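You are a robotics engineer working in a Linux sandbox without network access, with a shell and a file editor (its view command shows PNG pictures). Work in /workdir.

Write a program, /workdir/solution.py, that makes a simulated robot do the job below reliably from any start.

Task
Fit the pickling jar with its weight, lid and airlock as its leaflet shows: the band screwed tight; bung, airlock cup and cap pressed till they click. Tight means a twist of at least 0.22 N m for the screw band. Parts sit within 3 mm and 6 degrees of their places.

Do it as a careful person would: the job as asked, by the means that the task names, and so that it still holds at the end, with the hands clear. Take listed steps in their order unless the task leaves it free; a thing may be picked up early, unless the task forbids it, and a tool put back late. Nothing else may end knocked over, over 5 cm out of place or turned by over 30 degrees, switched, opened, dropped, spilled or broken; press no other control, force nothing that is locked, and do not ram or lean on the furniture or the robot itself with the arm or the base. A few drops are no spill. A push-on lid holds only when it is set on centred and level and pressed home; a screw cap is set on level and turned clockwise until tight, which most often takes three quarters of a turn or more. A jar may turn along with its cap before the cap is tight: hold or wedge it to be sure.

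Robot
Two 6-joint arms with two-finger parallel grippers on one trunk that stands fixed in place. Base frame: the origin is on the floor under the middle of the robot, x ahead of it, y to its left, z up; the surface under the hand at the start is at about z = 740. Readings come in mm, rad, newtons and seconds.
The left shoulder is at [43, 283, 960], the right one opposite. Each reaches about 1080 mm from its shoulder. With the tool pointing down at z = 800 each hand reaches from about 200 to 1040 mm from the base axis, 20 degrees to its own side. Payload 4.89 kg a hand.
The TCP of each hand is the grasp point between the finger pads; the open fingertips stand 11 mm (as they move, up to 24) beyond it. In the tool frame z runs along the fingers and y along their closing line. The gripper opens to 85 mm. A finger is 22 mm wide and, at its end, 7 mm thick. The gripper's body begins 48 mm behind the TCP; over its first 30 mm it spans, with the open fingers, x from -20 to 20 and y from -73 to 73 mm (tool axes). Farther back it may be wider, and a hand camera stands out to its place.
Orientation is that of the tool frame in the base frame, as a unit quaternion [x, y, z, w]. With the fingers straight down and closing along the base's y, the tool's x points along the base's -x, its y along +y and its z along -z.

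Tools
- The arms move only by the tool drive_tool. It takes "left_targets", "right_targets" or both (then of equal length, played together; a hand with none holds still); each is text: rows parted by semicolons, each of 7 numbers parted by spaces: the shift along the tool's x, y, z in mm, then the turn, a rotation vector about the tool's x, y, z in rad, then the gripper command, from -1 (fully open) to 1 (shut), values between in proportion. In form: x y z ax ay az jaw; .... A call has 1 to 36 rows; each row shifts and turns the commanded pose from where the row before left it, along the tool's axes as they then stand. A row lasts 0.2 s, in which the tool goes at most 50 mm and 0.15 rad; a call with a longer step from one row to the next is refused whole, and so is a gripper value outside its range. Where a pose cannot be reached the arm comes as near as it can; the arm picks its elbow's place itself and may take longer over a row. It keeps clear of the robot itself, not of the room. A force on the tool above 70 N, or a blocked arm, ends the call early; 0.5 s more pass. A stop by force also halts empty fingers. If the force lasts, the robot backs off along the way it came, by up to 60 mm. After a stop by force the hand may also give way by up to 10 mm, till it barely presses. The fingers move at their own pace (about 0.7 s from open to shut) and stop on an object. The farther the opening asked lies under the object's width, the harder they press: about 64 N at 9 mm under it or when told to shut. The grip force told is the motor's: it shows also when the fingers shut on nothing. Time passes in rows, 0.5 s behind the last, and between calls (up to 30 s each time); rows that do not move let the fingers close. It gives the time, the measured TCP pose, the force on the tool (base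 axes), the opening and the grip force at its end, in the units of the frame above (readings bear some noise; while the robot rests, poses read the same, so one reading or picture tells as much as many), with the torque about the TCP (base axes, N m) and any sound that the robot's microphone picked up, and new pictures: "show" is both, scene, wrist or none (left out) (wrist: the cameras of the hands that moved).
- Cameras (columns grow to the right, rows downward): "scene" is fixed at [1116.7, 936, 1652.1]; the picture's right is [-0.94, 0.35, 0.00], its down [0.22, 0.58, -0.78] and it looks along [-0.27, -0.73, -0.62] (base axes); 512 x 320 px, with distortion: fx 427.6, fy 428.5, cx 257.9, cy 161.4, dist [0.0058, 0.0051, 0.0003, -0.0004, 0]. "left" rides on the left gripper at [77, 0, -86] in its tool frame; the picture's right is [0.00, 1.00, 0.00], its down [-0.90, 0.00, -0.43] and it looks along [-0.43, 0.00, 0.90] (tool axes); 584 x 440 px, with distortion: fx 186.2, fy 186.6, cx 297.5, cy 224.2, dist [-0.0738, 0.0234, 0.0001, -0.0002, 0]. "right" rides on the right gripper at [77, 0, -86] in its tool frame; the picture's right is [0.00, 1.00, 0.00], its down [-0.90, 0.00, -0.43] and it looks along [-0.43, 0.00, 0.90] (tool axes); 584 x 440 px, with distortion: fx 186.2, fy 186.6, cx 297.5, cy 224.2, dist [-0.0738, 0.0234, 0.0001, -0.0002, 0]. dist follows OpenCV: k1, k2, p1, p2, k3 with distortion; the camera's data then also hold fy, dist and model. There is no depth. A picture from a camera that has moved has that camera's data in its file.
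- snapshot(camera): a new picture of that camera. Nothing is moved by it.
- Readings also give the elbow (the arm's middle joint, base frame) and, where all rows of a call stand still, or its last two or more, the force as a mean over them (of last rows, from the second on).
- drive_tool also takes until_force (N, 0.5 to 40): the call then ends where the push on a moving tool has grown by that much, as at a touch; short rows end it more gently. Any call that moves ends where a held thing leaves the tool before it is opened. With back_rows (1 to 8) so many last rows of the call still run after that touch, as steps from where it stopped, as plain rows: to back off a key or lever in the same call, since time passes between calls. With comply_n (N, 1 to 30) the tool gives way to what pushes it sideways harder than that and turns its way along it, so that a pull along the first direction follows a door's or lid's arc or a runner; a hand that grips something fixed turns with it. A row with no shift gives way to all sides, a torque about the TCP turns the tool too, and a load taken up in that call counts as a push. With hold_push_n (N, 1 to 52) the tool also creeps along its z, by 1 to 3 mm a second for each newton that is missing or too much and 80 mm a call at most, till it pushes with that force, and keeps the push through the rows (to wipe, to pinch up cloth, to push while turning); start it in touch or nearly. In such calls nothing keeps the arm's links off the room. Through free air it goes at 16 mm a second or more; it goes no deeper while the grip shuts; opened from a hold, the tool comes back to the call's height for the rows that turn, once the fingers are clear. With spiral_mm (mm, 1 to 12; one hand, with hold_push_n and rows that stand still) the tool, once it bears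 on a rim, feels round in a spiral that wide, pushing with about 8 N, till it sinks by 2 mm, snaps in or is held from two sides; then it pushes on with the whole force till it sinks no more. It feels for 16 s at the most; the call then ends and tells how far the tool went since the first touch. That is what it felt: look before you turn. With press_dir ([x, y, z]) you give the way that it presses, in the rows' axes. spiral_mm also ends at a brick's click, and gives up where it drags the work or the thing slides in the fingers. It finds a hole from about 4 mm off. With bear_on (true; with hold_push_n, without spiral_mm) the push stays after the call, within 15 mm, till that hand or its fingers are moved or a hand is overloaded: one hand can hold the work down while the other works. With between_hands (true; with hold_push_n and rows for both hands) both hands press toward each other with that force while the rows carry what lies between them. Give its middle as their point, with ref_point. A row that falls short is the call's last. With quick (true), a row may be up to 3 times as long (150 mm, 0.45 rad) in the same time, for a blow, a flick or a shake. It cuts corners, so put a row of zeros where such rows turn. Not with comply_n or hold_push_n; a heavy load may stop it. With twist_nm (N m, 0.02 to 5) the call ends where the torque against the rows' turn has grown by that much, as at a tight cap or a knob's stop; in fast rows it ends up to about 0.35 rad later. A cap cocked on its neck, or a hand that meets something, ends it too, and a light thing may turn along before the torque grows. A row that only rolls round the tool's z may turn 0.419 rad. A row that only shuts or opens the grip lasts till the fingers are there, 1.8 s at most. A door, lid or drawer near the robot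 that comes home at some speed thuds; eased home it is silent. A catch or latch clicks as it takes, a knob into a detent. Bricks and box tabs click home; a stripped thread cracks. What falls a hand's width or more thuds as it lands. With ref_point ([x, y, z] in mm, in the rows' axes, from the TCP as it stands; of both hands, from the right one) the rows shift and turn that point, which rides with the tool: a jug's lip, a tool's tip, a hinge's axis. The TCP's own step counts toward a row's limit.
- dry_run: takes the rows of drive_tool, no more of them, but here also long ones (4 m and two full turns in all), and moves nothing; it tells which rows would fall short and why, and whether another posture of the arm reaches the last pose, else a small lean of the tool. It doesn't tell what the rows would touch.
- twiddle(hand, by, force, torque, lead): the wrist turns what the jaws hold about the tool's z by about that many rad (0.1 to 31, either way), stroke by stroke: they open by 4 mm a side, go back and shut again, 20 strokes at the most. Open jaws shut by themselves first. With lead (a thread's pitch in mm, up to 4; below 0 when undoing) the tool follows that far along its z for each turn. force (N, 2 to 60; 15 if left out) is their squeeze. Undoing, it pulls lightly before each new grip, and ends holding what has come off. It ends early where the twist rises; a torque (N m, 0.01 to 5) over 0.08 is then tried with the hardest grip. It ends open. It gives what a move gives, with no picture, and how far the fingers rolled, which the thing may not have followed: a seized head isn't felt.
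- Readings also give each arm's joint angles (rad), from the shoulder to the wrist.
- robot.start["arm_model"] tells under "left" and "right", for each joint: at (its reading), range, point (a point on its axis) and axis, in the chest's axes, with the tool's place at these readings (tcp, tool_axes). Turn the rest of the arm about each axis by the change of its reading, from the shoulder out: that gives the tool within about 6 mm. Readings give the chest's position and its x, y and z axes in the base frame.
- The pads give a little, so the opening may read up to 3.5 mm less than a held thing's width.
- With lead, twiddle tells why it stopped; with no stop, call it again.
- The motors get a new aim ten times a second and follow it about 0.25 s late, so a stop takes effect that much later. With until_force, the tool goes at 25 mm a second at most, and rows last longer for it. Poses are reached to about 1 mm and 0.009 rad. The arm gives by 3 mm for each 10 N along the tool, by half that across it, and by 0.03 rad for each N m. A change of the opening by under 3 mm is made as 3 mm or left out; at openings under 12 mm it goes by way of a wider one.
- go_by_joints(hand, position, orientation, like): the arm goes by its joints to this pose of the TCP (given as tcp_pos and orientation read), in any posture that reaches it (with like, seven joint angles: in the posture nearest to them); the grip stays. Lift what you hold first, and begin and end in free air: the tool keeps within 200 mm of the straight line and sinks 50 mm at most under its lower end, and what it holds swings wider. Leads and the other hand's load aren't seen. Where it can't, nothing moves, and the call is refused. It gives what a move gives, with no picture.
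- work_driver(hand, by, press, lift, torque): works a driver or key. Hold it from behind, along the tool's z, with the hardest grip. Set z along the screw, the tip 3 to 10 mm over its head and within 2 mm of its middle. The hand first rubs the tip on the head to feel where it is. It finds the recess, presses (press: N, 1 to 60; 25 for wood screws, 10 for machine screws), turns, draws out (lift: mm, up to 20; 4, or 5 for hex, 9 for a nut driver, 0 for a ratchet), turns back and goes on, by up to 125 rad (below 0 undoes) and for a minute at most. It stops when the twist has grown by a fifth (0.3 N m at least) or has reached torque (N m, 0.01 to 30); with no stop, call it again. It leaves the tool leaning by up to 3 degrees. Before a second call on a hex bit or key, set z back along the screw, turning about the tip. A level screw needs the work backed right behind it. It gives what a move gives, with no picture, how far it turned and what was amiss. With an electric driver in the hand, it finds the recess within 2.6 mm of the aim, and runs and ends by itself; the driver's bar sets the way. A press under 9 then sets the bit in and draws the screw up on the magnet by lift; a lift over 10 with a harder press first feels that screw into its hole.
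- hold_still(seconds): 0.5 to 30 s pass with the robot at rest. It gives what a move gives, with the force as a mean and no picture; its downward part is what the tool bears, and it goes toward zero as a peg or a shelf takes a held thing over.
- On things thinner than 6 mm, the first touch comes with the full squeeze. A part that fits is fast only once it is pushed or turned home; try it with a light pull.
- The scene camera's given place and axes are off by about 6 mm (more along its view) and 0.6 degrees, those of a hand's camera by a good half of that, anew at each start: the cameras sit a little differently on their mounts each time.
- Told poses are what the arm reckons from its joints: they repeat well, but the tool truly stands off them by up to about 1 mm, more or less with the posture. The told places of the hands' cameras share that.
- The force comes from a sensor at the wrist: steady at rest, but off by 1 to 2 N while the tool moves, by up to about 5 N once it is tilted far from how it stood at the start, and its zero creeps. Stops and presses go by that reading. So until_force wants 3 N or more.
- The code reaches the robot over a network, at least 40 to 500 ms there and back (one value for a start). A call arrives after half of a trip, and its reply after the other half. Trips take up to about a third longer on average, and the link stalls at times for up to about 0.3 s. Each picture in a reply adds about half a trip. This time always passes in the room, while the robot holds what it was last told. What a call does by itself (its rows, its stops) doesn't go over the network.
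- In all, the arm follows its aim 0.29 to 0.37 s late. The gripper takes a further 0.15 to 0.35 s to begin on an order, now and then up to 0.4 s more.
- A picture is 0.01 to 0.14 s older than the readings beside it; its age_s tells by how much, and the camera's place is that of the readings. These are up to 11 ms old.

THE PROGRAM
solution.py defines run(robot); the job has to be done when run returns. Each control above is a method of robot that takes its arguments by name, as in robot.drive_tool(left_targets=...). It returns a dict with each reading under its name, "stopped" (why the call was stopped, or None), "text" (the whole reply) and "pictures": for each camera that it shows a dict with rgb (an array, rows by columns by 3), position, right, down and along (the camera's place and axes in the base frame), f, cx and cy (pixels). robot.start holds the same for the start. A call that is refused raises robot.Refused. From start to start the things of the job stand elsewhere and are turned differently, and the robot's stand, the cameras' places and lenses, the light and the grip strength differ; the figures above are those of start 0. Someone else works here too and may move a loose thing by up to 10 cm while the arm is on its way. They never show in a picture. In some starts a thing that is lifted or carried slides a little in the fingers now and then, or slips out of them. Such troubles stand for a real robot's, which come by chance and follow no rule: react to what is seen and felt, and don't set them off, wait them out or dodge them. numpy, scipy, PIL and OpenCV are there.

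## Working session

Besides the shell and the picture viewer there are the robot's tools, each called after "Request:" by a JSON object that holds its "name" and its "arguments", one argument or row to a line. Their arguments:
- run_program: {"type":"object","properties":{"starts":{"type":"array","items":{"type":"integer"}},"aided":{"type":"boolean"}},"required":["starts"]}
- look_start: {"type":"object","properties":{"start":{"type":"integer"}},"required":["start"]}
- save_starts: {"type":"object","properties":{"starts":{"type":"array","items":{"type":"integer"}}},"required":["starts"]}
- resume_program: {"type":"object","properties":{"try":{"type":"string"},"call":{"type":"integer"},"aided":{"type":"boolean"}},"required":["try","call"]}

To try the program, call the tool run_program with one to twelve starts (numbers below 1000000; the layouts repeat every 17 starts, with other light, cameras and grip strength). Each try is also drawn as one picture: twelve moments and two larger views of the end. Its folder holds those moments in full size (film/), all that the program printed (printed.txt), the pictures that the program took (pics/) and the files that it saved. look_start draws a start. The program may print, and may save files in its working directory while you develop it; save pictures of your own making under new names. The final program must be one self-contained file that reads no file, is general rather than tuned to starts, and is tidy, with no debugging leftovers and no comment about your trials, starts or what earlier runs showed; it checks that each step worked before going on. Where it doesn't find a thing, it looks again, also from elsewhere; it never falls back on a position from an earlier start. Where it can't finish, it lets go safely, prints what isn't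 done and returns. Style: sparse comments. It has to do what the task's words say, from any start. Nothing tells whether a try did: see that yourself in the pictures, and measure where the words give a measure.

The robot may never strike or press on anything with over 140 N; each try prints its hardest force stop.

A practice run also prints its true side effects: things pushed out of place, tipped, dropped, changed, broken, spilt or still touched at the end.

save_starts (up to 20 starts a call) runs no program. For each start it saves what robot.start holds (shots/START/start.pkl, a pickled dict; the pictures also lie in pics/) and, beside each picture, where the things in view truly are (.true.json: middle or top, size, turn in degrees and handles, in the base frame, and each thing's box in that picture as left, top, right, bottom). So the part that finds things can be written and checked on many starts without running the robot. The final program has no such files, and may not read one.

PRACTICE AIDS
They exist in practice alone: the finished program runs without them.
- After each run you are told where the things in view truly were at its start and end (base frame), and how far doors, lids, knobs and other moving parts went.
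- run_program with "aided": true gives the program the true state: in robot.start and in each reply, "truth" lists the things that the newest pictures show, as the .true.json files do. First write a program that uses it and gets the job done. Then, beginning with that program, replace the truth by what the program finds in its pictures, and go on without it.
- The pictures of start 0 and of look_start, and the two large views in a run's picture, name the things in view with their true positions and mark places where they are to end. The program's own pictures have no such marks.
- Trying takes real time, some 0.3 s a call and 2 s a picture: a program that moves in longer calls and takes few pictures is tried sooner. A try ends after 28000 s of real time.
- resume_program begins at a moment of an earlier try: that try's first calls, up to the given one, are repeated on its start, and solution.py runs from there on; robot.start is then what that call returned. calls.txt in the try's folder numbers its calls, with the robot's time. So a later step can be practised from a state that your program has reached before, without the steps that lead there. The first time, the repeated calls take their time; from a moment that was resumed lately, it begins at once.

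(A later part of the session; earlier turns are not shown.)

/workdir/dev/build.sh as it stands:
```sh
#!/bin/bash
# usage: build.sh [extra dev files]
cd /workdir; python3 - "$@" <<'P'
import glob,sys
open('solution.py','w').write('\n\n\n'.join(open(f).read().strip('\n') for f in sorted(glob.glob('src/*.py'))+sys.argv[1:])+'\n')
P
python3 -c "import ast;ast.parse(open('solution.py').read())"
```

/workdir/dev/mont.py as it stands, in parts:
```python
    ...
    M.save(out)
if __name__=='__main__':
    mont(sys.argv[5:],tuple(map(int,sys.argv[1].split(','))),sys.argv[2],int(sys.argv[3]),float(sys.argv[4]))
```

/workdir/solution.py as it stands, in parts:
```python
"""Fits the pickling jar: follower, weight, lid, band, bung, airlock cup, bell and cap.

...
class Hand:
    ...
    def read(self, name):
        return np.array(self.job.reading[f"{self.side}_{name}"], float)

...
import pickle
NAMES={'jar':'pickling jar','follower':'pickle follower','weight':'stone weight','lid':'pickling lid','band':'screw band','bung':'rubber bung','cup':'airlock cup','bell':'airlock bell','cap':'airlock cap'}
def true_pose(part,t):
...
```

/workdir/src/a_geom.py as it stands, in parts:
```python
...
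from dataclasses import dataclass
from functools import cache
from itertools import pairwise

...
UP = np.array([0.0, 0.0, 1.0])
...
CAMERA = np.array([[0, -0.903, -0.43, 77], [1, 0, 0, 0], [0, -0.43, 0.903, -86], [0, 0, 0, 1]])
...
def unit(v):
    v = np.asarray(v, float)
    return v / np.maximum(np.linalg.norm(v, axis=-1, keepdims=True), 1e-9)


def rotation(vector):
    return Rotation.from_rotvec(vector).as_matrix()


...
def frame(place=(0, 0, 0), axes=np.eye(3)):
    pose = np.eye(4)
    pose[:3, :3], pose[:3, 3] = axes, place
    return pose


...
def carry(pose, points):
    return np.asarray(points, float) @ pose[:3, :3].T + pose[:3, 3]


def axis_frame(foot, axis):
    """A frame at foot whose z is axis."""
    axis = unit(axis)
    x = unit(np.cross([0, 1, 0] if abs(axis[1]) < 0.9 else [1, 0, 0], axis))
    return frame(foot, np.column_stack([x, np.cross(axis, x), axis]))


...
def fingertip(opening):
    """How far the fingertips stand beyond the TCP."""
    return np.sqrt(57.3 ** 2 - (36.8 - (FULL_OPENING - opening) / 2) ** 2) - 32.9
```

```bash
cd /workdir; grep -v "^shirt\|survey\|calib" runs/013_start103/printed.txt | cut -c1-130 | sed -n 1,75p; echo; grep -v "^shirt\|survey\|calib\|inspect" runs/013_start102/printed.txt | cut -c1-130 | sed -n 4,12p
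```

```text
  0    0.0 scene              None None None None
  1    0.0 start              left [ 635.   270.4 1025.8] w 85.1/0 None
  2    0.0 start              right [ 522.2 -204.2 1093.6] w 85.1/0 None
 27   86.8 inspect follower   right [ 857.4 -188.4  830.5] w 19.4/0 ([788.0, -213.0, 766.0], 0, [746.0, 787.0])
 28   88.5 inspect follower   right [ 842.9 -259.3  830.5] w 19.4/0 ([788.0, -213.0, 766.0], 0, [746.0, 787.0])
 29   90.4 approach follower  right [ 787.8 -213.4  845.5] w 19.4/0 ([788.0, -213.0, 766.0], 0, [746.0, 787.0])
 30   92.7 approach follower  right [ 788.4 -212.9  815.2] w 19.4/0 ([788.0, -213.0, 766.0], 0, [746.0, 787.0])
 31   95.0 at follower        right [ 788.3 -212.9  800.1] w 19.4/0 ([788.0, -213.0, 766.0], 0, [746.0, 787.0])
 32  101.0 held follower      right [ 787.6 -213.3  800.6] w 9.9/59 ([788.0, -213.0, 767.0], 0, [746.0, 787.0])
   load off [-0.  -0.1  0.5] tilt 0.0 
 33  105.2 inspect jar        right [745.8 -26.3 917.4] w 9.9/59 ([682.0, -64.0, 807.0], 0, [740.0, 875.0])
 34  107.0 inspect jar        right [ 745.2 -101.4  917.8] w 9.9/58 ([682.0, -64.0, 807.0], 0, [740.0, 875.0])
 35  110.2 over follower      right [681.2 -64.  937.8] w 9.9/59 ([682.0, -64.0, 904.0], 0, [883.0, 925.0])
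   load off [ 0.5 -0.4  0.3] tilt -0.1 
 36  122.1 in follower        right [680.6 -64.4 886.5] w 9.9/58 ([681.0, -64.0, 853.0], 0, [832.0, 873.0])
follower foot [681.2 -63.7 831.9] [682. -64. 875.]
 37  127.2 inspect follower   right [744.  -27.1 915.6] w 13.3/0 ([681.0, -64.0, 852.0], 0, [832.0, 873.0])
 38  128.9 inspect follower   right [ 745.3 -101.1  916.6] w 13.3/0 ([681.0, -64.0, 852.0], 0, [832.0, 873.0])
 39  134.2 inspect weight     right [ 749.4 -338.5  814.9] w 53.2/0 ([677.0, -352.0, 759.0], 0, [746.0, 772.0])
 40  136.0 inspect weight     right [ 723.3 -408.2  815.8] w 53.2/0 ([677.0, -352.0, 759.0], 0, [746.0, 772.0])
 41  137.8 approach weight    right [ 677.1 -351.8  829.6] w 53.2/0 ([677.0, -352.0, 759.0], 0, [746.0, 772.0])
 42  141.1 approach weight    right [ 677.1 -352.   798.4] w 53.2/0 ([677.0, -352.0, 759.0], 0, [746.0, 772.0])
 43  143.5 at weight          right [ 677.  -352.6  784.7] w 53.2/0 ([677.0, -352.0, 759.0], 0, [746.0, 772.0])
 44  149.6 held weight        right [ 676.9 -352.7  784.9] w 41.4/49 ([677.0, -353.0, 759.0], 0, [746.0, 772.0])
   load off [ 0.3 -0.1 -0. ] tilt 0.0 
 45  154.7 inspect follower   right [735.6 -15.6 915.3] w 41.4/48 ([681.0, -64.0, 852.0], 0, [832.0, 873.0])
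 46  156.4 inspect follower   right [749.4 -89.7 916.5] w 41.4/48 ([681.0, -64.0, 852.0], 0, [832.0, 873.0])
 47  159.4 over weight        right [681.9 -63.4 921.5] w 41.4/49 ([682.0, -63.0, 896.0], 0, [882.0, 909.0])
   load off [0.1 0.7 0.4] tilt -0.1 
 48  165.9 in weight          right [681.1 -64.  897.4] w 41.4/48 ([681.0, -64.0, 871.0], 0, [858.0, 884.0])
weight foot [681.  -64.1 858.5] [681. -64. 873.]
 49  170.5 inspect weight     right [736.8 -16.8 904.3] w 51.7/0 ([681.0, -66.0, 849.0], 0, [836.0, 862.0])
 50  172.3 inspect weight     right [749.3 -89.  904.2] w 51.7/0 ([681.0, -66.0, 849.0], 0, [836.0, 862.0])
   CHANGED weight [ 0. -2.  1.]
 51  176.3 inspect lid        right [ 736.3 -196.6  810.7] w 38.4/0 ([673.0, -233.0, 756.0], 0, [746.0, 767.0])
 52  178.1 inspect lid        right [ 735.5 -269.5  810.1] w 38.4/0 ([673.0, -233.0, 756.0], 0, [746.0, 767.0])
 53  179.9 approach lid       right [ 673.  -233.2  826.3] w 38.4/0 ([673.0, -233.0, 756.0], 0, [746.0, 767.0])
 54  182.2 approach lid       right [ 673.4 -233.4  794.8] w 38.4/0 ([673.0, -233.0, 756.0], 0, [746.0, 767.0])
 55  184.6 at lid             right [ 672.4 -232.9  781.3] w 38.4/0 ([673.0, -233.0, 756.0], 0, [746.0, 767.0])
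 56  187.5 held lid           right [ 673.  -233.   782.3] w 27.0/48 ([673.0, -233.0, 757.0], 0, [746.0, 767.0])
   load off [0.  0.3 0.5] tilt 0.0 
 57  192.9 inspect weight     right [736.6 -18.6 905.6] w 27.0/48 ([681.0, -66.0, 849.0], 0, [836.0, 862.0])
 58  195.1 inspect weight     right [749.5 -91.3 905.2] w 27.0/48 ([681.0, -66.0, 849.0], 0, [836.0, 862.0])
 59  198.3 over lid           right [681.6 -65.1 920.2] w 27.0/48 ([681.0, -65.0, 894.0], 0, [884.0, 905.0])
   load off [-0.7  0.3 -0.4] tilt -0.2 
 60  205.4 in lid             right [681.3 -65.2 905.4] w 27.0/48 ([681.0, -65.0, 880.0], 0, [869.0, 890.0])
lid foot [681.4 -65.4 869.1] [681. -66. 862.]
 61  210.2 inspect lid        right [736.  -18.2 932.4] w 35.7/0 ([681.0, -65.0, 879.0], 0, [869.0, 890.0])
 62  212.0 inspect lid        right [749.8 -91.7 934.1] w 35.7/0 ([681.0, -65.0, 879.0], 0, [869.0, 890.0])
 63  216.5 inspect band       right [ 835.6 -301.5  804.9] w 69.5/0 ([767.0, -327.0, 754.0], 0, [746.0, 762.0])
 64  218.3 inspect band       right [ 822.6 -374.1  805.7] w 69.5/0 ([767.0, -327.0, 754.0], 0, [746.0, 762.0])
 65  220.2 approach band      right [ 767.2 -326.6  815.4] w 69.5/0 ([767.0, -327.0, 754.0], 0, [746.0, 762.0])
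 66  222.4 approach band      right [ 767.5 -326.9  784.8] w 69.5/0 ([767.0, -327.0, 754.0], 0, [746.0, 762.0])
 67  224.9 at band            right [ 767.1 -327.4  770.4] w 69.5/0 ([767.0, -327.0, 754.0], 0, [746.0, 762.0])
 68  229.9 held band          right [ 766.9 -327.3  769.6] w 58.1/49 ([767.0, -327.0, 754.0], 0, [746.0, 762.0])
   load off [0.1 0.3 0. ] tilt 0.0 
 69  235.0 inspect lid        right [735.5 -18.3 933.6] w 58.1/48 ([681.0, -65.0, 879.0], 0, [869.0, 890.0])
 70  236.8 inspect lid        right [749.  -90.8 934. ] w 58.1/49 ([681.0, -65.0, 879.0], 0, [869.0, 890.0])
 71  239.8 over band          right [681.1 -64.9 909.1] w 58.1/48 ([681.0, -65.0, 899.0], 0, [890.0, 907.0])
   load off [-0.1 -0.2  5.5] tilt -0.2 SLID
 72  244.0 in band            right [680.9 -65.6 887.5] w 58.1/49 ([681.0, -65.0, 877.0], 0, [869.0, 885.0])
band foot [680.9 -65.7 869.4] [681. -65. 890.]
 73  248.6 inspect band       right [736.3 -18.5 924.2] w 68.0/0 ([681.0, -65.0, 877.0], 0, [869.0, 885.0])
 74  250.4 inspect band       right [749.3 -89.3 923.8] w 68.0/0 ([681.0, -65.0, 877.0], 0, [869.0, 885.0])
   CHANGED band [0. 0. 5.]
 75  253.9 inspect band       right [736.8 -17.7 927.8] w 70.7/0 ([681.0, -65.0, 877.0], 0, [869.0, 885.0])
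 76  255.7 inspect band       right [749.6 -90.6 928.3] w 70.7/0 ([681.0, -65.0, 877.0], 0, [869.0, 885.0])
 77  257.4 approach band      right [681.  -65.8 922.8] w 70.7/0 ([681.0, -65.0, 877.0], 0, [869.0, 885.0])
 78  259.1 approach band      right [680.9 -64.5 908.1] w 70.7/0 ([681.0, -65.0, 877.0], 0, [869.0, 885.0])
 79  261.4 at band            right [681.4 -65.  893.1] w 70.7/0 ([681.0, -65.0, 877.0], 0, [869.0, 885.0])
 80  264.4 held band          right [681.1 -65.2 893.5] w 58.1/47 ([681.0, -65.0, 877.0], 0, [869.0, 885.0])
   load off [-0.   0.3 -0. ] tilt 0.0 
   turned 2.689 2.705 False [-0.3  0.1  0.4] [0.   0.01 0.03] [680.4 -64.6 891.9]
   turned 5.65 2.738 True [0.4 0.4 1.5] [ 0.02  0.04 -0.18] [679.4 -65.1 888.5]
 81  290.5 inspect band       right [ 658.1 -134.7  922.8] w 68.4/0 ([680.0, -65.0, 872.0], 0, [864.0, 880.0])

 29  105.7 approach follower  right [ 838.9 -184.4  845.9] w 19.3/0 ([839.0, -184.0, 766.0], 0, [746.0, 787.0])
 30  108.6 approach follower  right [ 839.5 -183.5  815.7] w 19.3/0 ([839.0, -184.0, 766.0], 0, [746.0, 787.0])
 31  111.6 at follower        right [ 838.1 -184.4  800. ] w 19.3/0 ([839.0, -184.0, 766.0], 0, [746.0, 787.0])
Trying again: the fingers missed the follower
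 32  121.1 scene follower     None None None ([840.0, -185.0, 806.0], 0, [786.0, 827.0])
 33  121.1 search follower    right [ 839.2 -183.5  841. ] w 10.1/59 ([840.0, -185.0, 806.0], 0, [786.0, 827.0])
   CHANGED follower [  0.  -5. -40.]
Trying again: the follower is not where it was
 36  131.4 scene follower     None None None ([840.0, -190.0, 766.0], 0, [746.0, 787.0])
```

```bash
cd /workdir && grep -v "^shirt\|survey\|calib\|inspect\|approach" runs/013_start111/printed.txt | cut -c1-130 | sed -n 4,62p
```

```text
 30   99.6 at follower        right [865.5 -82.4 800.1] w 19.1/0 ([867.0, -83.0, 766.0], 0, [746.0, 787.0])
 31  102.6 held follower      right [865.1 -82.9 800.7] w 9.7/66 ([867.0, -83.0, 767.0], 0, [746.0, 787.0])
   load off [-0.  -0.1  0.5] tilt 0.0 
 34  118.5 over follower      right [828.8 105.7 937. ] w 9.7/65 ([831.0, 107.0, 903.0], 0, [883.0, 924.0])
   load off [0.4 0.3 0.2] tilt -0.2 
 35  129.7 in follower        right [827.4 105.6 886.4] w 9.7/66 ([829.0, 107.0, 853.0], 0, [832.0, 873.0])
follower foot [829.2 106.6 831.7] [830. 107. 875.]
 42  155.4 at weight          right [ 775.6 -270.1  779. ] w 53.1/0 ([774.0, -271.0, 753.0], 0, [740.0, 766.0])
 43  162.2 held weight        right [ 776.3 -270.4  779.2] w 41.2/65 ([774.0, -271.0, 753.0], 0, [740.0, 766.0])
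   load off [ 0.  -0.1 -0. ] tilt 0.0 
 46  179.9 over weight        right [826.7 107.3 922.4] w 40.7/62 ([829.0, 107.0, 896.0], 0, [883.0, 909.0])
   load off [-0.   0.1 -0.2] tilt -0.2 
 47  188.3 in weight          right [826.  107.6 899.2] w 40.7/61 ([828.0, 108.0, 873.0], 0, [860.0, 886.0])
weight foot [828.2 107.3 860. ] [829. 107. 873.]
   CHANGED weight [3. 3. 1.]
 54  218.7 at lid             left [773.2 -83.4 782.1] w 38.4/0 ([773.0, -83.0, 756.0], 0, [746.0, 767.0])
 55  222.8 held lid           left [773.2 -83.3 781.4] w 26.9/53 ([773.0, -83.0, 756.0], 0, [746.0, 767.0])
   load off [ 0.2  0.2 -0.5] tilt 0.0 
 58  233.9 over lid           left [832.  110.1 918. ] w 26.5/62 ([832.0, 110.0, 893.0], 0, [883.0, 904.0])
   load off [ 0.3 -0.1 -0.1] tilt -0.2 
 59  240.5 in lid             left [832.5 110.3 910.3] w 26.5/63 ([832.0, 110.0, 885.0], 0, [875.0, 896.0])
lid foot [832.1 110.2 874.9] [832. 110. 862.]
 60  241.9 over lid           left [832.1 108.8 917.9] w 26.5/62 ([832.0, 109.0, 893.0], 0, [883.0, 904.0])
   load off [0.1 0.1 0. ] tilt -0.4 
 61  247.7 in lid             left [831.9 109.8 909.3] w 26.5/63 ([831.0, 109.0, 885.0], 0, [874.0, 895.0])
lid foot [831.5 109.8 873.9] [832. 110. 862.]
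 62  249.2 over lid           left [833.6 109.8 918.2] w 26.5/63 ([833.0, 110.0, 893.0], 0, [883.0, 904.0])
   load off [-0.4  0.1 -0.3] tilt -0.3 
 63  252.5 in lid             left [833.6 109.8 910.4] w 26.5/62 ([833.0, 109.0, 886.0], 0, [875.0, 896.0])
lid foot [833.2 109.7 875. ] [832. 110. 862.]
 64  254.0 over lid           left [831.8 111.4 918.3] w 26.5/62 ([831.0, 111.0, 894.0], 0, [883.0, 904.0])
   load off [-0.4 -0.5  0.6] tilt -0.1 
 65  258.7 in lid             left [831.3 110.6 910.1] w 26.5/63 ([831.0, 110.0, 885.0], 0, [874.0, 896.0])
lid foot [831.1 110.7 874.7] [832. 110. 862.]
 66  260.1 over lid           left [832.6 109.1 917.9] w 26.5/63 ([832.0, 109.0, 893.0], 0, [882.0, 904.0])
   load off [-0.2 -0.1 -0. ] tilt -0.2 
 67  264.8 in lid             left [832.4 108.6 909.2] w 26.5/62 ([832.0, 109.0, 884.0], 0, [874.0, 895.0])
lid foot [832.2 108.9 873.8] [832. 110. 862.]
 68  266.3 over lid           left [833.1 112.  918.6] w 26.5/62 ([833.0, 111.0, 894.0], 0, [883.0, 904.0])
   load off [ 0.3 -1.   0.3] tilt -0.2 
 69  272.9 in lid             left [832.3 110.  910. ] w 26.5/62 ([832.0, 110.0, 885.0], 0, [874.0, 896.0])
lid foot [831.7 110.2 874.6] [832. 110. 862.]
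 70  274.4 over lid           left [831.6 110.  918.3] w 26.5/62 ([831.0, 109.0, 894.0], 0, [883.0, 904.0])
   load off [-0.2 -1.   0.6] tilt -0.2 
 71  281.1 in lid             left [832.  109.7 909.6] w 26.5/63 ([831.0, 109.0, 885.0], 0, [874.0, 895.0])
lid foot [831.6 109.6 874.2] [832. 110. 862.]
 72  282.5 over lid           left [834.5 109.9 918.5] w 26.5/62 ([834.0, 110.0, 893.0], 0, [883.0, 904.0])
   load off [-0.  -0.  -0.6] tilt -0.3 
 73  285.9 in lid             left [834.9 109.9 910.4] w 26.5/62 ([834.0, 109.0, 886.0], 0, [875.0, 896.0])
lid foot [834.6 109.8 875. ] [832. 110. 862.]
 74  287.4 over lid           left [829.9 111.1 917.4] w 26.5/62 ([830.0, 111.0, 894.0], 0, [883.0, 904.0])
   load off [ 0.4 -0.4  1.5] tilt -0.6 
 75  291.1 in lid             left [830.5 111.3 910.3] w 26.0/60 ([830.0, 111.0, 886.0], 0, [875.0, 896.0])
lid foot [830.2 111.2 874.9] [832. 110. 862.]
 76  292.5 over lid           left [832.9 107.6 918.2] w 26.0/60 ([833.0, 108.0, 894.0], 0, [883.0, 904.0])
   load off [0.5 0.4 0.7] tilt -0.2 
 77  296.2 in lid             left [833.1 107.9 909.4] w 26.0/60 ([833.0, 108.0, 885.0], 0, [874.0, 895.0])
lid foot [832.6 108.1 874. ] [832. 110. 862.]
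 78  297.7 over lid           left [833.6 112.1 918.2] w 26.0/60 ([833.0, 112.0, 893.0], 0, [883.0, 904.0])
```

```bash
cd /workdir && cat > dev/logs.py <<'E'
import sys,pickle,numpy as np,cv2,glob
NAMES={'jar':'pickling jar','follower':'pickle follower','weight':'stone weight','lid':'pickling lid','band':'screw band','bung':'rubber bung','cup':'airlock cup','bell':'airlock bell','cap':'airlock cap'}
def load(run):
    L=pickle.load(open(glob.glob(f'/workdir/runs/*{run}*/log.pkl')[-1],'rb'))
    return L
def rgb(e): return cv2.imdecode(e['png'],1)
def pic(e): return dict(e['pic'],rgb=rgb(e))
def sheet(ims,out,cols=6,labels=None):
    h,w=ims[0].shape[:2]; M=np.zeros((h*((len(ims)+cols-1)//cols),w*min(cols,len(ims)),3),np.uint8)
    for j,im in enumerate(ims):
        im=np.ascontiguousarray(im)
        if labels: cv2.putText(im,str(labels[j]),(3,12),0,0.42,(255,0,255),1,cv2.LINE_AA)
        M[h*(j//cols):h*(j//cols+1),w*(j%cols):w*(j%cols+1)]=im
    cv2.imwrite(out,M[...,::-1])
if __name__=='__main__':
    np.set_printoptions(suppress=True,precision=1)
    if sys.argv[1]=='held':
        for run in sys.argv[2:]:
            for i,e in enumerate(load(run)):
                if e.get('load'):
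                    t={x['name']:x for x in e['truth']}.get(NAMES[e['load']])
                    if t: print(run,i,e['t'],e['tag'],e['load'],(np.linalg.inv(e['pose'])@[*t['centre'],1])[:3],t['tilt'],e['width'])
    else:
        L=load(sys.argv[2]); x0,y0,x1,y1=map(int,sys.argv[3].split(',')); sc=float(sys.argv[4]); I=list(map(int,sys.argv[6:]))
        sheet([cv2.resize(rgb(L[i])[y0:y1,x0:x1],None,fx=sc,fy=sc,interpolation=cv2.INTER_CUBIC) for i in I],'/workdir/v/m1.png',int(sys.argv[5]),['%d %s'%(i,L[i]['tag']) for i in I])
E
python3 dev/logs.py held 013_start103 | tail -12; python3 dev/logs.py held 013_start111 | grep band; ls -la --time-style=full-iso runs/013_start*/log.pkl runs/013_start*/solution.py runs/013_start103/pics | awk '{print $7,$9}' | sed -n '1,14p;$p'; python3 dev/logs.py pics 013_start111 197,70,397,270 1.5 6 33 37 44 47 48 49
```

```text
013_start103 48 165.9 in weight weight [ 0.   0.1 26.4] 0 41.4
013_start103 56 187.5 held lid lid [ 0.   0.2 25.3] 0 27.0
013_start103 57 192.9 inspect weight lid [ 0.6 -0.1 25.6] 0 27.0
013_start103 58 195.1 inspect weight lid [ 0.4  0.6 26.2] 0 27.0
013_start103 59 198.3 over lid lid [ 0.6  0.3 26.2] 0 27.0
013_start103 60 205.4 in lid lid [ 0.3  0.4 25.4] 0 27.0
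013_start103 68 229.9 held band band [ 0.   0.3 15.6] 0 58.1
013_start103 69 235.0 inspect lid band [-0.4  0.2 10.6] 0 58.1
013_start103 70 236.8 inspect lid band [-0.1  0.8 11. ] 0 58.1
013_start103 71 239.8 over band band [ 0.2 -0.1 10.1] 0 58.1
013_start103 72 244.0 in band band [-0.1  0.6 10.5] 0 58.1
013_start103 80 264.4 held band band [ 0.1  0.2 16.5] 0 58.1
013_start111 89 347.1 held band band [-1.9  0.  15.8] 0 58.9
013_start111 90 353.8 inspect lid band [-2.1 -0.9 15.2] 0 58.9
013_start111 91 355.7 inspect lid band [-2.4 -0.2 15.6] 0 58.9
013_start111 92 359.3 over band band [-2.3 -0.2 16. ] 0 58.0
013_start111 93 363.6 in band band [-2.8 -0.6 15.6] 0 58.0
013_start111 101 397.4 held band band [ 0.2  0.1 16.7] 0 58.0
08:23:00.740597614 runs/013_start102/log.pkl
08:16:26.955346420 runs/013_start102/solution.py
08:35:53.072562930 runs/013_start103/log.pkl
08:16:28.091367907 runs/013_start103/solution.py
08:44:28.708539773 runs/013_start111/log.pkl
08:16:28.229519245 runs/013_start111/solution.py
 
 
 
08:35:52.911954981 .
08:36:18.344561795 ..
00:00:00.000000000 000_left.json
00:00:00.000000000 000_left.png
00:00:00.000000000 000_right.json
00:00:00.000000000 304_right.png
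```

View /workdir/v/m1.png

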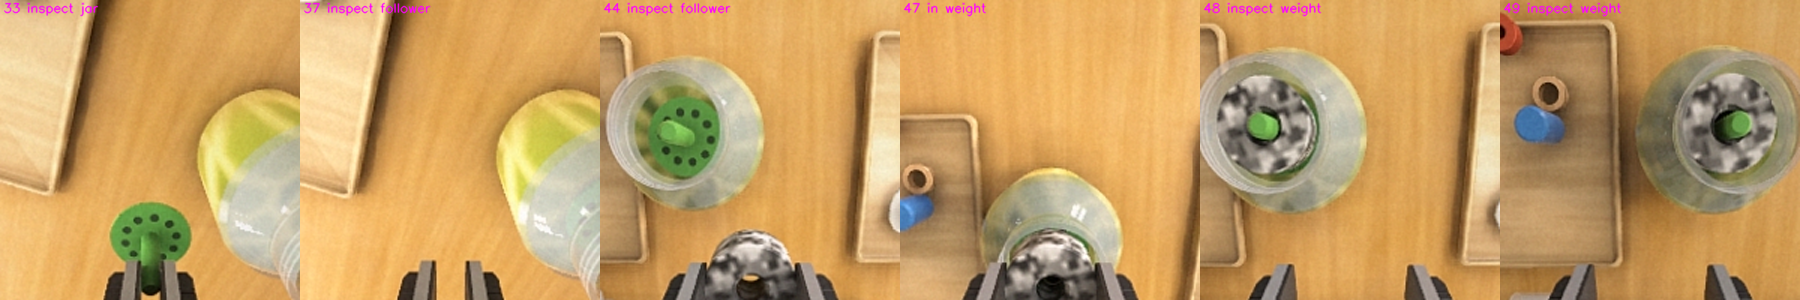

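```bash
cd /workdir
cat > src/d_view.py <<'E'
class View:
    """One picture with its camera; for a hand's camera also the tool's pose and opening."""

    def __init__(self, picture, mount=np.eye(4), tool=None, opening=None):
        self.rgb = picture["rgb"].astype(np.float32)
        self.told = frame(picture["position"], np.column_stack([picture[k] for k in ("right", "down", "along")]))
        self.pose, self.tool, self.opening = self.told @ mount, tool, opening
        self.focal = np.array([picture["f"], picture.get("fy", picture["f"])])
        self.centre = np.array([picture["cx"], picture["cy"]])
        self.dist = np.array(picture.get("dist", np.zeros(5)), float)

    def project(self, points, pose=None):
        pose = self.pose if pose is None else pose
        local = (points - pose[:3, 3]) @ pose[:3, :3]
        x, y = np.moveaxis(np.clip(local[..., :2] / np.maximum(local[..., 2:], 1e-3), -2.2, 2.2), -1, 0)
        (k1, k2, p1, p2, k3), r = self.dist, x * x + y * y
        gain = 1 + r * (k1 + r * (k2 + r * k3))
        bent = [x * gain + 2 * p1 * x * y + p2 * (r + 2 * x * x), y * gain + p1 * (r + 2 * y * y) + 2 * p2 * x * y]
        return np.stack(bent, -1) * self.focal + self.centre

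    def rays(self, pixels):
        """Directions through the pixels, in the camera's frame."""
        flat = ((np.asarray(pixels, float) - self.centre) / self.focal).reshape(-1, 1, 2)
        flat = cv2.undistortPointsIter(flat, np.eye(3), self.dist, None, None, (cv2.TERM_CRITERIA_COUNT, 20, 0))[:, 0]
        return unit(np.column_stack([flat, np.ones(len(flat))]))

    def ground(self, pixels, height):
        """Where the rays through the pixels reach that height."""
        rays = self.rays(pixels) @ self.pose[:3, :3].T
        return self.pose[:3, 3] + rays * ((height - self.pose[2, 3]) / np.minimum(rays[:, 2], -1e-3))[:, None]

    @staticmethod
    def sample(image, pixels):
        flat = np.asarray(pixels, np.float32).reshape(-1, 2)
        padded = np.pad(flat, ((0, -len(flat) % 256), (0, 0))).reshape(-1, 256, 2)
        values = cv2.remap(image, padded, None, cv2.INTER_LINEAR)
        return values.reshape(-1, *image.shape[2:])[:len(flat)].reshape(pixels.shape[:-1] + image.shape[2:])

    def cover(self, *bodies):
        """A mask of what convex bodies, given by their corners, cover."""
        mask = np.zeros(self.rgb.shape[:2], np.uint8)
        for corners in bodies:
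            lines = np.linspace(corners[:, None], corners[None], 4).reshape(-1, 3)
            lines = lines[(lines - self.pose[:3, 3]) @ self.pose[:3, 2] > 5]
            if len(lines):
                cv2.fillConvexPoly(mask, cv2.convexHull(np.round(self.project(lines)).astype(np.int32)), 1)
        return mask

    @cached_property
    def open(self):
        """1 where the gripper does not hide the scene."""
        mask = np.zeros(self.rgb.shape[:2], np.uint8)
        if self.tool is not None:
            mask = self.cover(*[carry(self.tool, corners) for corners in gripper_hulls(self.opening)])
        mask[[0, -1]] = mask[:, [0, -1]] = 1
        return (1 - cv2.dilate(mask, np.ones((5, 5), np.uint8))).astype(np.float32)

    @cached_property
    def tones(self):
        """Brightness and two colour differences, in which edges are looked for."""
        mix = np.array([[0.33, 0.34, 0.33], [0.9, -0.9, 0], [0.35, 0.35, -0.7]], np.float32)
        return cv2.GaussianBlur(self.rgb @ mix.T, (0, 0), 0.7)

    @cached_property
    def grain(self):
        """The doubled direction of the edge at each pixel, of length near 1 where it is distinct."""
        gx, gy = (cv2.Sobel(self.tones, -1, *order, scale=1 / 8) for order in ((1, 0), (0, 1)))
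        tensor = np.stack([(gx * gx - gy * gy).sum(-1), 2 * (gx * gy).sum(-1), (gx * gx + gy * gy).sum(-1)], -1)
        tensor = cv2.GaussianBlur(tensor, (0, 0), 0.6)
        return tensor[..., :2] / (tensor[..., 2:] + self.faint ** 2) * self.open[..., None]

    @cached_property
    def faint(self):
        """The slope of an edge that only just stands out of the noise."""
        slopes = np.linalg.norm(self.tones[:, 2:] - self.tones[:, :-2], axis=-1) / 2
        return max(2.5 * np.percentile(slopes[self.open[:, 1:-1] > 0], 40), 3.0)

    def nearest_edges(self, pixels, normals, reach):
        """How far along each normal the likeliest edge lies, and how distinct it is."""
        steps = np.arange(-2 * reach - 1.5, 2 * reach + 1.6, 0.5)
        along = np.arange(-1, 2)[:, None, None, None] * normals[:, None, ::-1] * [1, -1]
        lines = self.sample(self.tones, pixels[:, None] + steps[:, None] * normals[:, None] + along).mean(0)
        slope = np.linalg.norm(lines[:, 2:] - lines[:, :-2], axis=-1)
        before, peak, after = slope[:, :-2], slope[:, 1:-1], slope[:, 2:]
        places = steps[2:-2] + 0.25 * (before - after) / np.minimum(before - 2 * peak + after, -1e-6)
        merit = ((peak > before) & (peak >= after)) * np.sqrt(peak) * np.exp(-0.5 * (steps[2:-2] / reach) ** 2)
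        best = np.arange(len(pixels)), merit.argmax(1)
        found = merit[best] > 0
        return places[best] * found, found * peak[best] ** 2 / (peak[best] ** 2 + 2 * self.faint ** 2)


def gripper_hulls(opening):
    """Convex pieces of the gripper, as corners in the tool frame."""
    tip, half = fingertip(opening), opening / 2
    sections = [(11, [(half, tip), (half + 7, tip), (half + 12.5, tip - 8), (half + 14, tip - 38), (half, tip - 38)]),
                (19, [(half + 1, tip - 37), (half + 16, tip - 35), (24, -62), (4, -62)]),
                (14, [(half + 6, tip - 40), (half + 20, tip - 33), (half / 2 + 54, tip - 72), (62, -90), (20, -70)]),
                (37, [(0, -68), (42, -68), (42, -100), (0, -100)]), (19, [(0, -48), (26, -48), (26, -70), (0, -70)])]
    return [np.array([(x, s * y, z) for x in (-depth, depth) for y, z in outline]) for s in (-1, 1) for depth, outline in sections]
E
sed -i 's/^from functools import cache$/from functools import cache, cached_property/' src/a_geom.py
cat > dev/dv.py <<'E'
import sys,glob,numpy as np,cv2,time
sys.path.insert(0,'/workdir/dev')
from logs import load,pic,rgb,sheet,NAMES
exec('\n\n'.join(open(f).read() for f in sorted(glob.glob('/workdir/src/*.py'))))
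np.set_printoptions(suppress=True,precision=2,linewidth=200)
def view(e,mount=np.eye(4)): return View(pic(e),mount,e.get('pose'),e.get('width'))
def true_pose(part,t):
    tilt=np.radians(t['tilt']); yaw=np.radians(t['yaw'])
    ax=rotation([0,0,yaw])@rotation([tilt,0,0])@UP if t['tilt']>20 else UP
    foot=np.array(t['centre'])-ax*part.height/2
    if t['tilt']<3: foot[2]=t['foot_top_z'][0]
    return axis_frame(foot,ax)
def truth(e,name,key='truth'):
    T={x['name']:x for x in e['truth']} if key=='truth' else e['all']
    return T.get(NAMES.get(name,name))
E
cat > /tmp/t1.py <<'E'
exec(open('/workdir/dev/dv.py').read())
L=load('013_start103'); ims=[]
for i in (3,32,44,68):
    v=view(L[i]); im=v.rgb.copy(); im=np.clip(im*1.5,0,255)
    c,_=cv2.findContours((1-v.open).astype(np.uint8),cv2.RETR_LIST,cv2.CHAIN_APPROX_NONE); cv2.drawContours(im,c,-1,(255,0,255),1)
    ims.append(cv2.resize(im[215:].astype(np.uint8),None,fx=1.4,fy=1.4)); print(v.faint)
sheet(ims,'/workdir/v/m1.png',2)
E
python3 /tmp/t1.py
```

```text
3.0
3.0
3.0
3.0
```

View /workdir/v/m1.png

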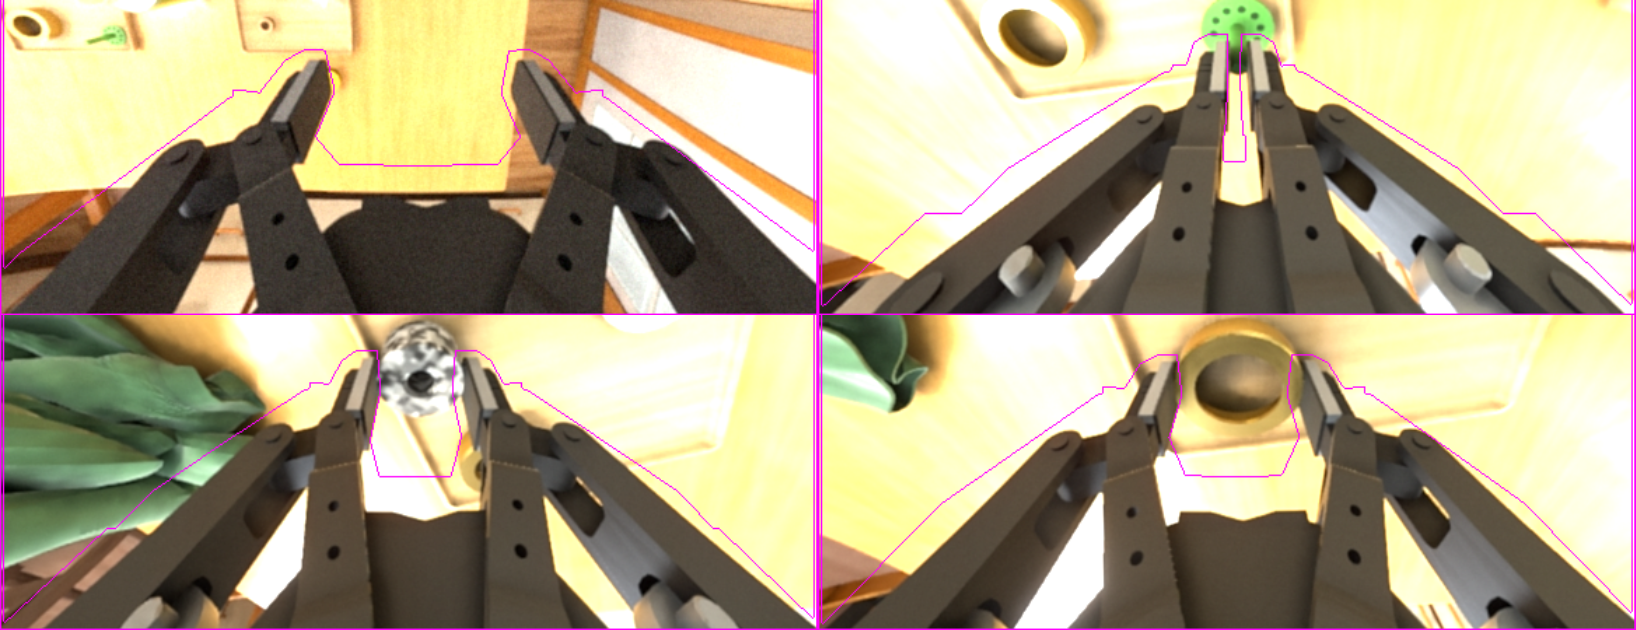

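```bash
cd /workdir && cat >> src/d_view.py <<'E'


def find_mount(views):
    """How a hand's camera truly sits, relative to its told place, from features that several views share."""
    sift, spots = cv2.SIFT_create(900, contrastThreshold=0.015), []
    for view in views:
        mask = cv2.erode(view.open.astype(np.uint8), np.ones((13, 13), np.uint8))
        points, marks = sift.detectAndCompute(view.rgb.mean(-1).astype(np.uint8), mask)
        spots.append((view.rays([np.array(p.pt) - 0.25 for p in points]), marks))
    pairs = []
    for (a, (rays_a, marks_a)), (b, (rays_b, marks_b)) in combinations(zip(views, spots), 2):
        near = [(m.queryIdx, m.trainIdx) for m, n in cv2.BFMatcher().knnMatch(marks_a, marks_b, k=2) if m.distance < 0.7 * n.distance]
        if len(near) > 10:
            i, j = np.array(near).T
            pairs.append((a.told, b.told, rays_a[i], rays_b[j]))

    def misses(change):
        mount, errors = frame(change[:3], rotation(change[3:] / 500)), []
        for a, b, rays_a, rays_b in pairs:
            a, b = a @ mount, b @ mount
            rays_a, rays_b, base = rays_a @ a[:3, :3].T, rays_b @ b[:3, :3].T, unit(b[:3, 3] - a[:3, 3])
            across_a, across_b = np.cross(rays_a, base), np.cross(rays_b, base)
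            errors.append((across_a * rays_b).sum(1) / np.sqrt((across_a ** 2 + across_b ** 2).sum(1) + 1e-3))
        return np.concatenate(errors + [change / 2000]) * views[0].focal[0]

    change = np.zeros(6)
    for scale in (2, 0.6, 0.25):
        fit = optimize.least_squares(misses, change, loss="cauchy", f_scale=scale)
        change = fit.x
    return frame(change[:3], rotation(change[3:] / 500)), int((abs(fit.fun) < 0.5).sum()), fit
E
sed -i 's/^from itertools import pairwise$/from itertools import combinations, pairwise/' src/a_geom.py
cat > /tmp/t2.py <<'E'
exec(open('/workdir/dev/dv.py').read())
for run in ('013_start102','013_start103','013_start111'):
    L=load(run)
    for side in ('left','right'):
        C=[view(e) for e in L if e['tag']=='calib' and e['side']==side]; S=[view(e) for e in L if e['tag'] in('survey','start') and e['side']==side]
        I=[view(e) for e in L if e['tag'].startswith('inspect') and e['side']==side and not e['load']][:10]
        for nm,V in (('calib',C),('odd',C[::2]),('even',C[1::2]),('both',C+S),('insp',I+S)):
            if len(V)<3: continue
            t=time.time(); M,n,f=find_mount(V); r=f.fun[abs(f.fun)<1]
            cam=CAMERA@M; tcp=np.linalg.inv(cam)@[0,0,25,1]-np.linalg.inv(CAMERA)@[0,0,25,1]
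            print(run,side,nm,len(V),'n',n,'mad %.2f'%(1.48*np.median(abs(r))),f.x[:3],np.degrees(f.x[3:]/500),'at tcp (tool)',CAMERA[:3,:3]@tcp[:3],'%.1fs'%(time.time()-t))
E
python3 /tmp/t2.py
```

```text
013_start102 left calib 8 n 809 mad 0.27 [-1.54  0.79 -3.6 ] [ 0.3   0.4  -0.04] at tcp (tool) [-1.45  0.57  3.18] 1.7s
013_start102 left odd 4 n 178 mad 0.26 [-1.41  0.97 -2.7 ] [ 0.36  0.4  -0.2 ] at tcp (tool) [-1.    0.4   2.37] 0.6s
013_start102 left even 4 n 145 mad 0.24 [-1.92  0.62 -4.65] [ 0.1   0.47 -0.02] at tcp (tool) [-1.65  0.78  4.33] 0.6s
013_start102 left both 13 n 1299 mad 0.28 [-1.82  0.03 -3.68] [ 0.18  0.48 -0.18] at tcp (tool) [-1.91  0.61  3.11] 3.1s
013_start102 left insp 5 n 159 mad 0.20 [ 0.01  0.29 -3.5 ] [ 0.22  0.57 -0.12] at tcp (tool) [-1.68 -1.42  2.99] 0.7s
013_start102 right calib 8 n 783 mad 0.26 [ 0.26 -0.65  3.02] [-0.14  0.09 -0.27] at tcp (tool) [ 0.98 -0.58 -2.81] 1.7s
013_start102 right odd 4 n 177 mad 0.26 [ 1.02 -2.73  2.03] [-0.31  0.01 -0.29] at tcp (tool) [-1.   -1.15 -2.58] 0.6s
013_start102 right even 4 n 138 mad 0.31 [ 0.03 -0.54  2.16] [-0.11  0.16 -0.5 ] at tcp (tool) [ 0.66 -0.59 -2.03] 0.6s
013_start102 right both 13 n 1294 mad 0.26 [ 0.18 -0.89  2.45] [-0.15  0.12 -0.3 ] at tcp (tool) [ 0.53 -0.57 -2.39] 3.1s
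013_start102 right insp 13 n 1027 mad 0.29 [ 0.07 -2.18  0.59] [-0.38  0.11 -0.26] at tcp (tool) [-0.97 -0.44 -0.94] 2.7s
013_start103 left calib 8 n 718 mad 0.27 [-2.23 -0.86  1.18] [-0.11  0.08 -0.22] at tcp (tool) [-0.06  1.97 -1.29] 0.9s
013_start103 left odd 4 n 157 mad 0.26 [-1.85 -0.57 -0.94] [-0.05 -0.01 -0.12] at tcp (tool) [-0.83  1.83  0.67] 0.4s
013_start103 left even 4 n 158 mad 0.23 [-1.77 -1.24  1.56] [-0.18 -0.03 -0.04] at tcp (tool) [-0.11  1.83 -1.7 ] 0.5s
013_start103 left both 13 n 1157 mad 0.27 [-2.43 -0.74  1.39] [-0.12  0.12 -0.25] at tcp (tool) [ 0.14  2.05 -1.42] 2.7s
013_start103 left insp 5 n 136 mad 0.25 [-2.11  2.06  1.83] [ 0.04  0.13 -0.16] at tcp (tool) [ 2.57  1.77 -0.81] 0.8s
013_start103 right calib 8 n 1091 mad 0.26 [-1.9  -0.49  1.71] [-0.5  0.2  0.1] at tcp (tool) [ 1.24  1.49 -1.09] 1.7s
013_start103 right odd 4 n 231 mad 0.22 [-1.63 -0.77  0.17] [-0.47  0.15  0.1 ] at tcp (tool) [0.29 1.33 0.15] 0.7s
013_start103 right even 4 n 215 mad 0.24 [-2.46  0.08  1.37] [-0.43  0.28  0.11] at tcp (tool) [ 1.49  1.85 -0.62] 0.7s
013_start103 right both 13 n 1539 mad 0.26 [-1.87 -0.15  1.86] [-0.47  0.18  0.19] at tcp (tool) [ 1.56  1.52 -1.13] 3.2s
013_start103 right insp 15 n 585 mad 0.25 [-1.63 -0.42  2.55] [-0.55  0.18  0.15] at tcp (tool) [ 1.75  1.28 -1.76] 2.7s
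013_start111 left calib 8 n 874 mad 0.24 [-0.41 -2.13 -3.77] [ 0.02  0.12 -0.26] at tcp (tool) [-3.58  0.02  2.47] 1.6s
013_start111 left odd 4 n 203 mad 0.19 [-0.26  0.5  -0.02] [-0.    0.07 -0.15] at tcp (tool) [0.45 0.03 0.24] 0.6s
013_start111 left even 4 n 182 mad 0.23 [-0.39 -2.55 -3.05] [ 0.01  0.11 -0.27] at tcp (tool) [-3.64  0.02  1.64] 0.6s
013_start111 left both 13 n 1379 mad 0.28 [-0.38 -2.19 -4.05] [ 0.01  0.1  -0.12] at tcp (tool) [-3.74  0.09  2.7 ] 3.1s
013_start111 left insp 15 n 416 mad 0.26 [ 0.16 -1.59 -5.84] [ 0.03  0.05 -0.18] at tcp (tool) [-4.01 -0.35  4.55] 3.0s
013_start111 right calib 7 n 406 mad 0.29 [0.77 0.88 1.45] [ 0.02 -0.18 -0.1 ] at tcp (tool) [ 1.38 -0.4  -0.96] 1.3s
013_start111 right odd 4 n 122 mad 0.21 [1.76 1.49 0.5 ] [-0.04 -0.33 -0.31] at tcp (tool) [ 1.65 -1.09  0.26] 0.6s
013_start111 right even 3 n 51 mad 0.23 [ 1.91 -0.85  0.08] [-0.06 -0.02 -1.64] at tcp (tool) [-0.56 -2.52 -0.33] 0.5s
013_start111 right both 12 n 700 mad 0.29 [0.54 0.93 1.54] [ 0.03 -0.11 -0.23] at tcp (tool) [ 1.44 -0.37 -1.03] 2.5s
013_start111 right insp 15 n 405 mad 0.23 [0.51 1.32 0.76] [ 0.04 -0.11 -0.2 ] at tcp (tool) [ 1.45 -0.33 -0.17] 2.5s
```

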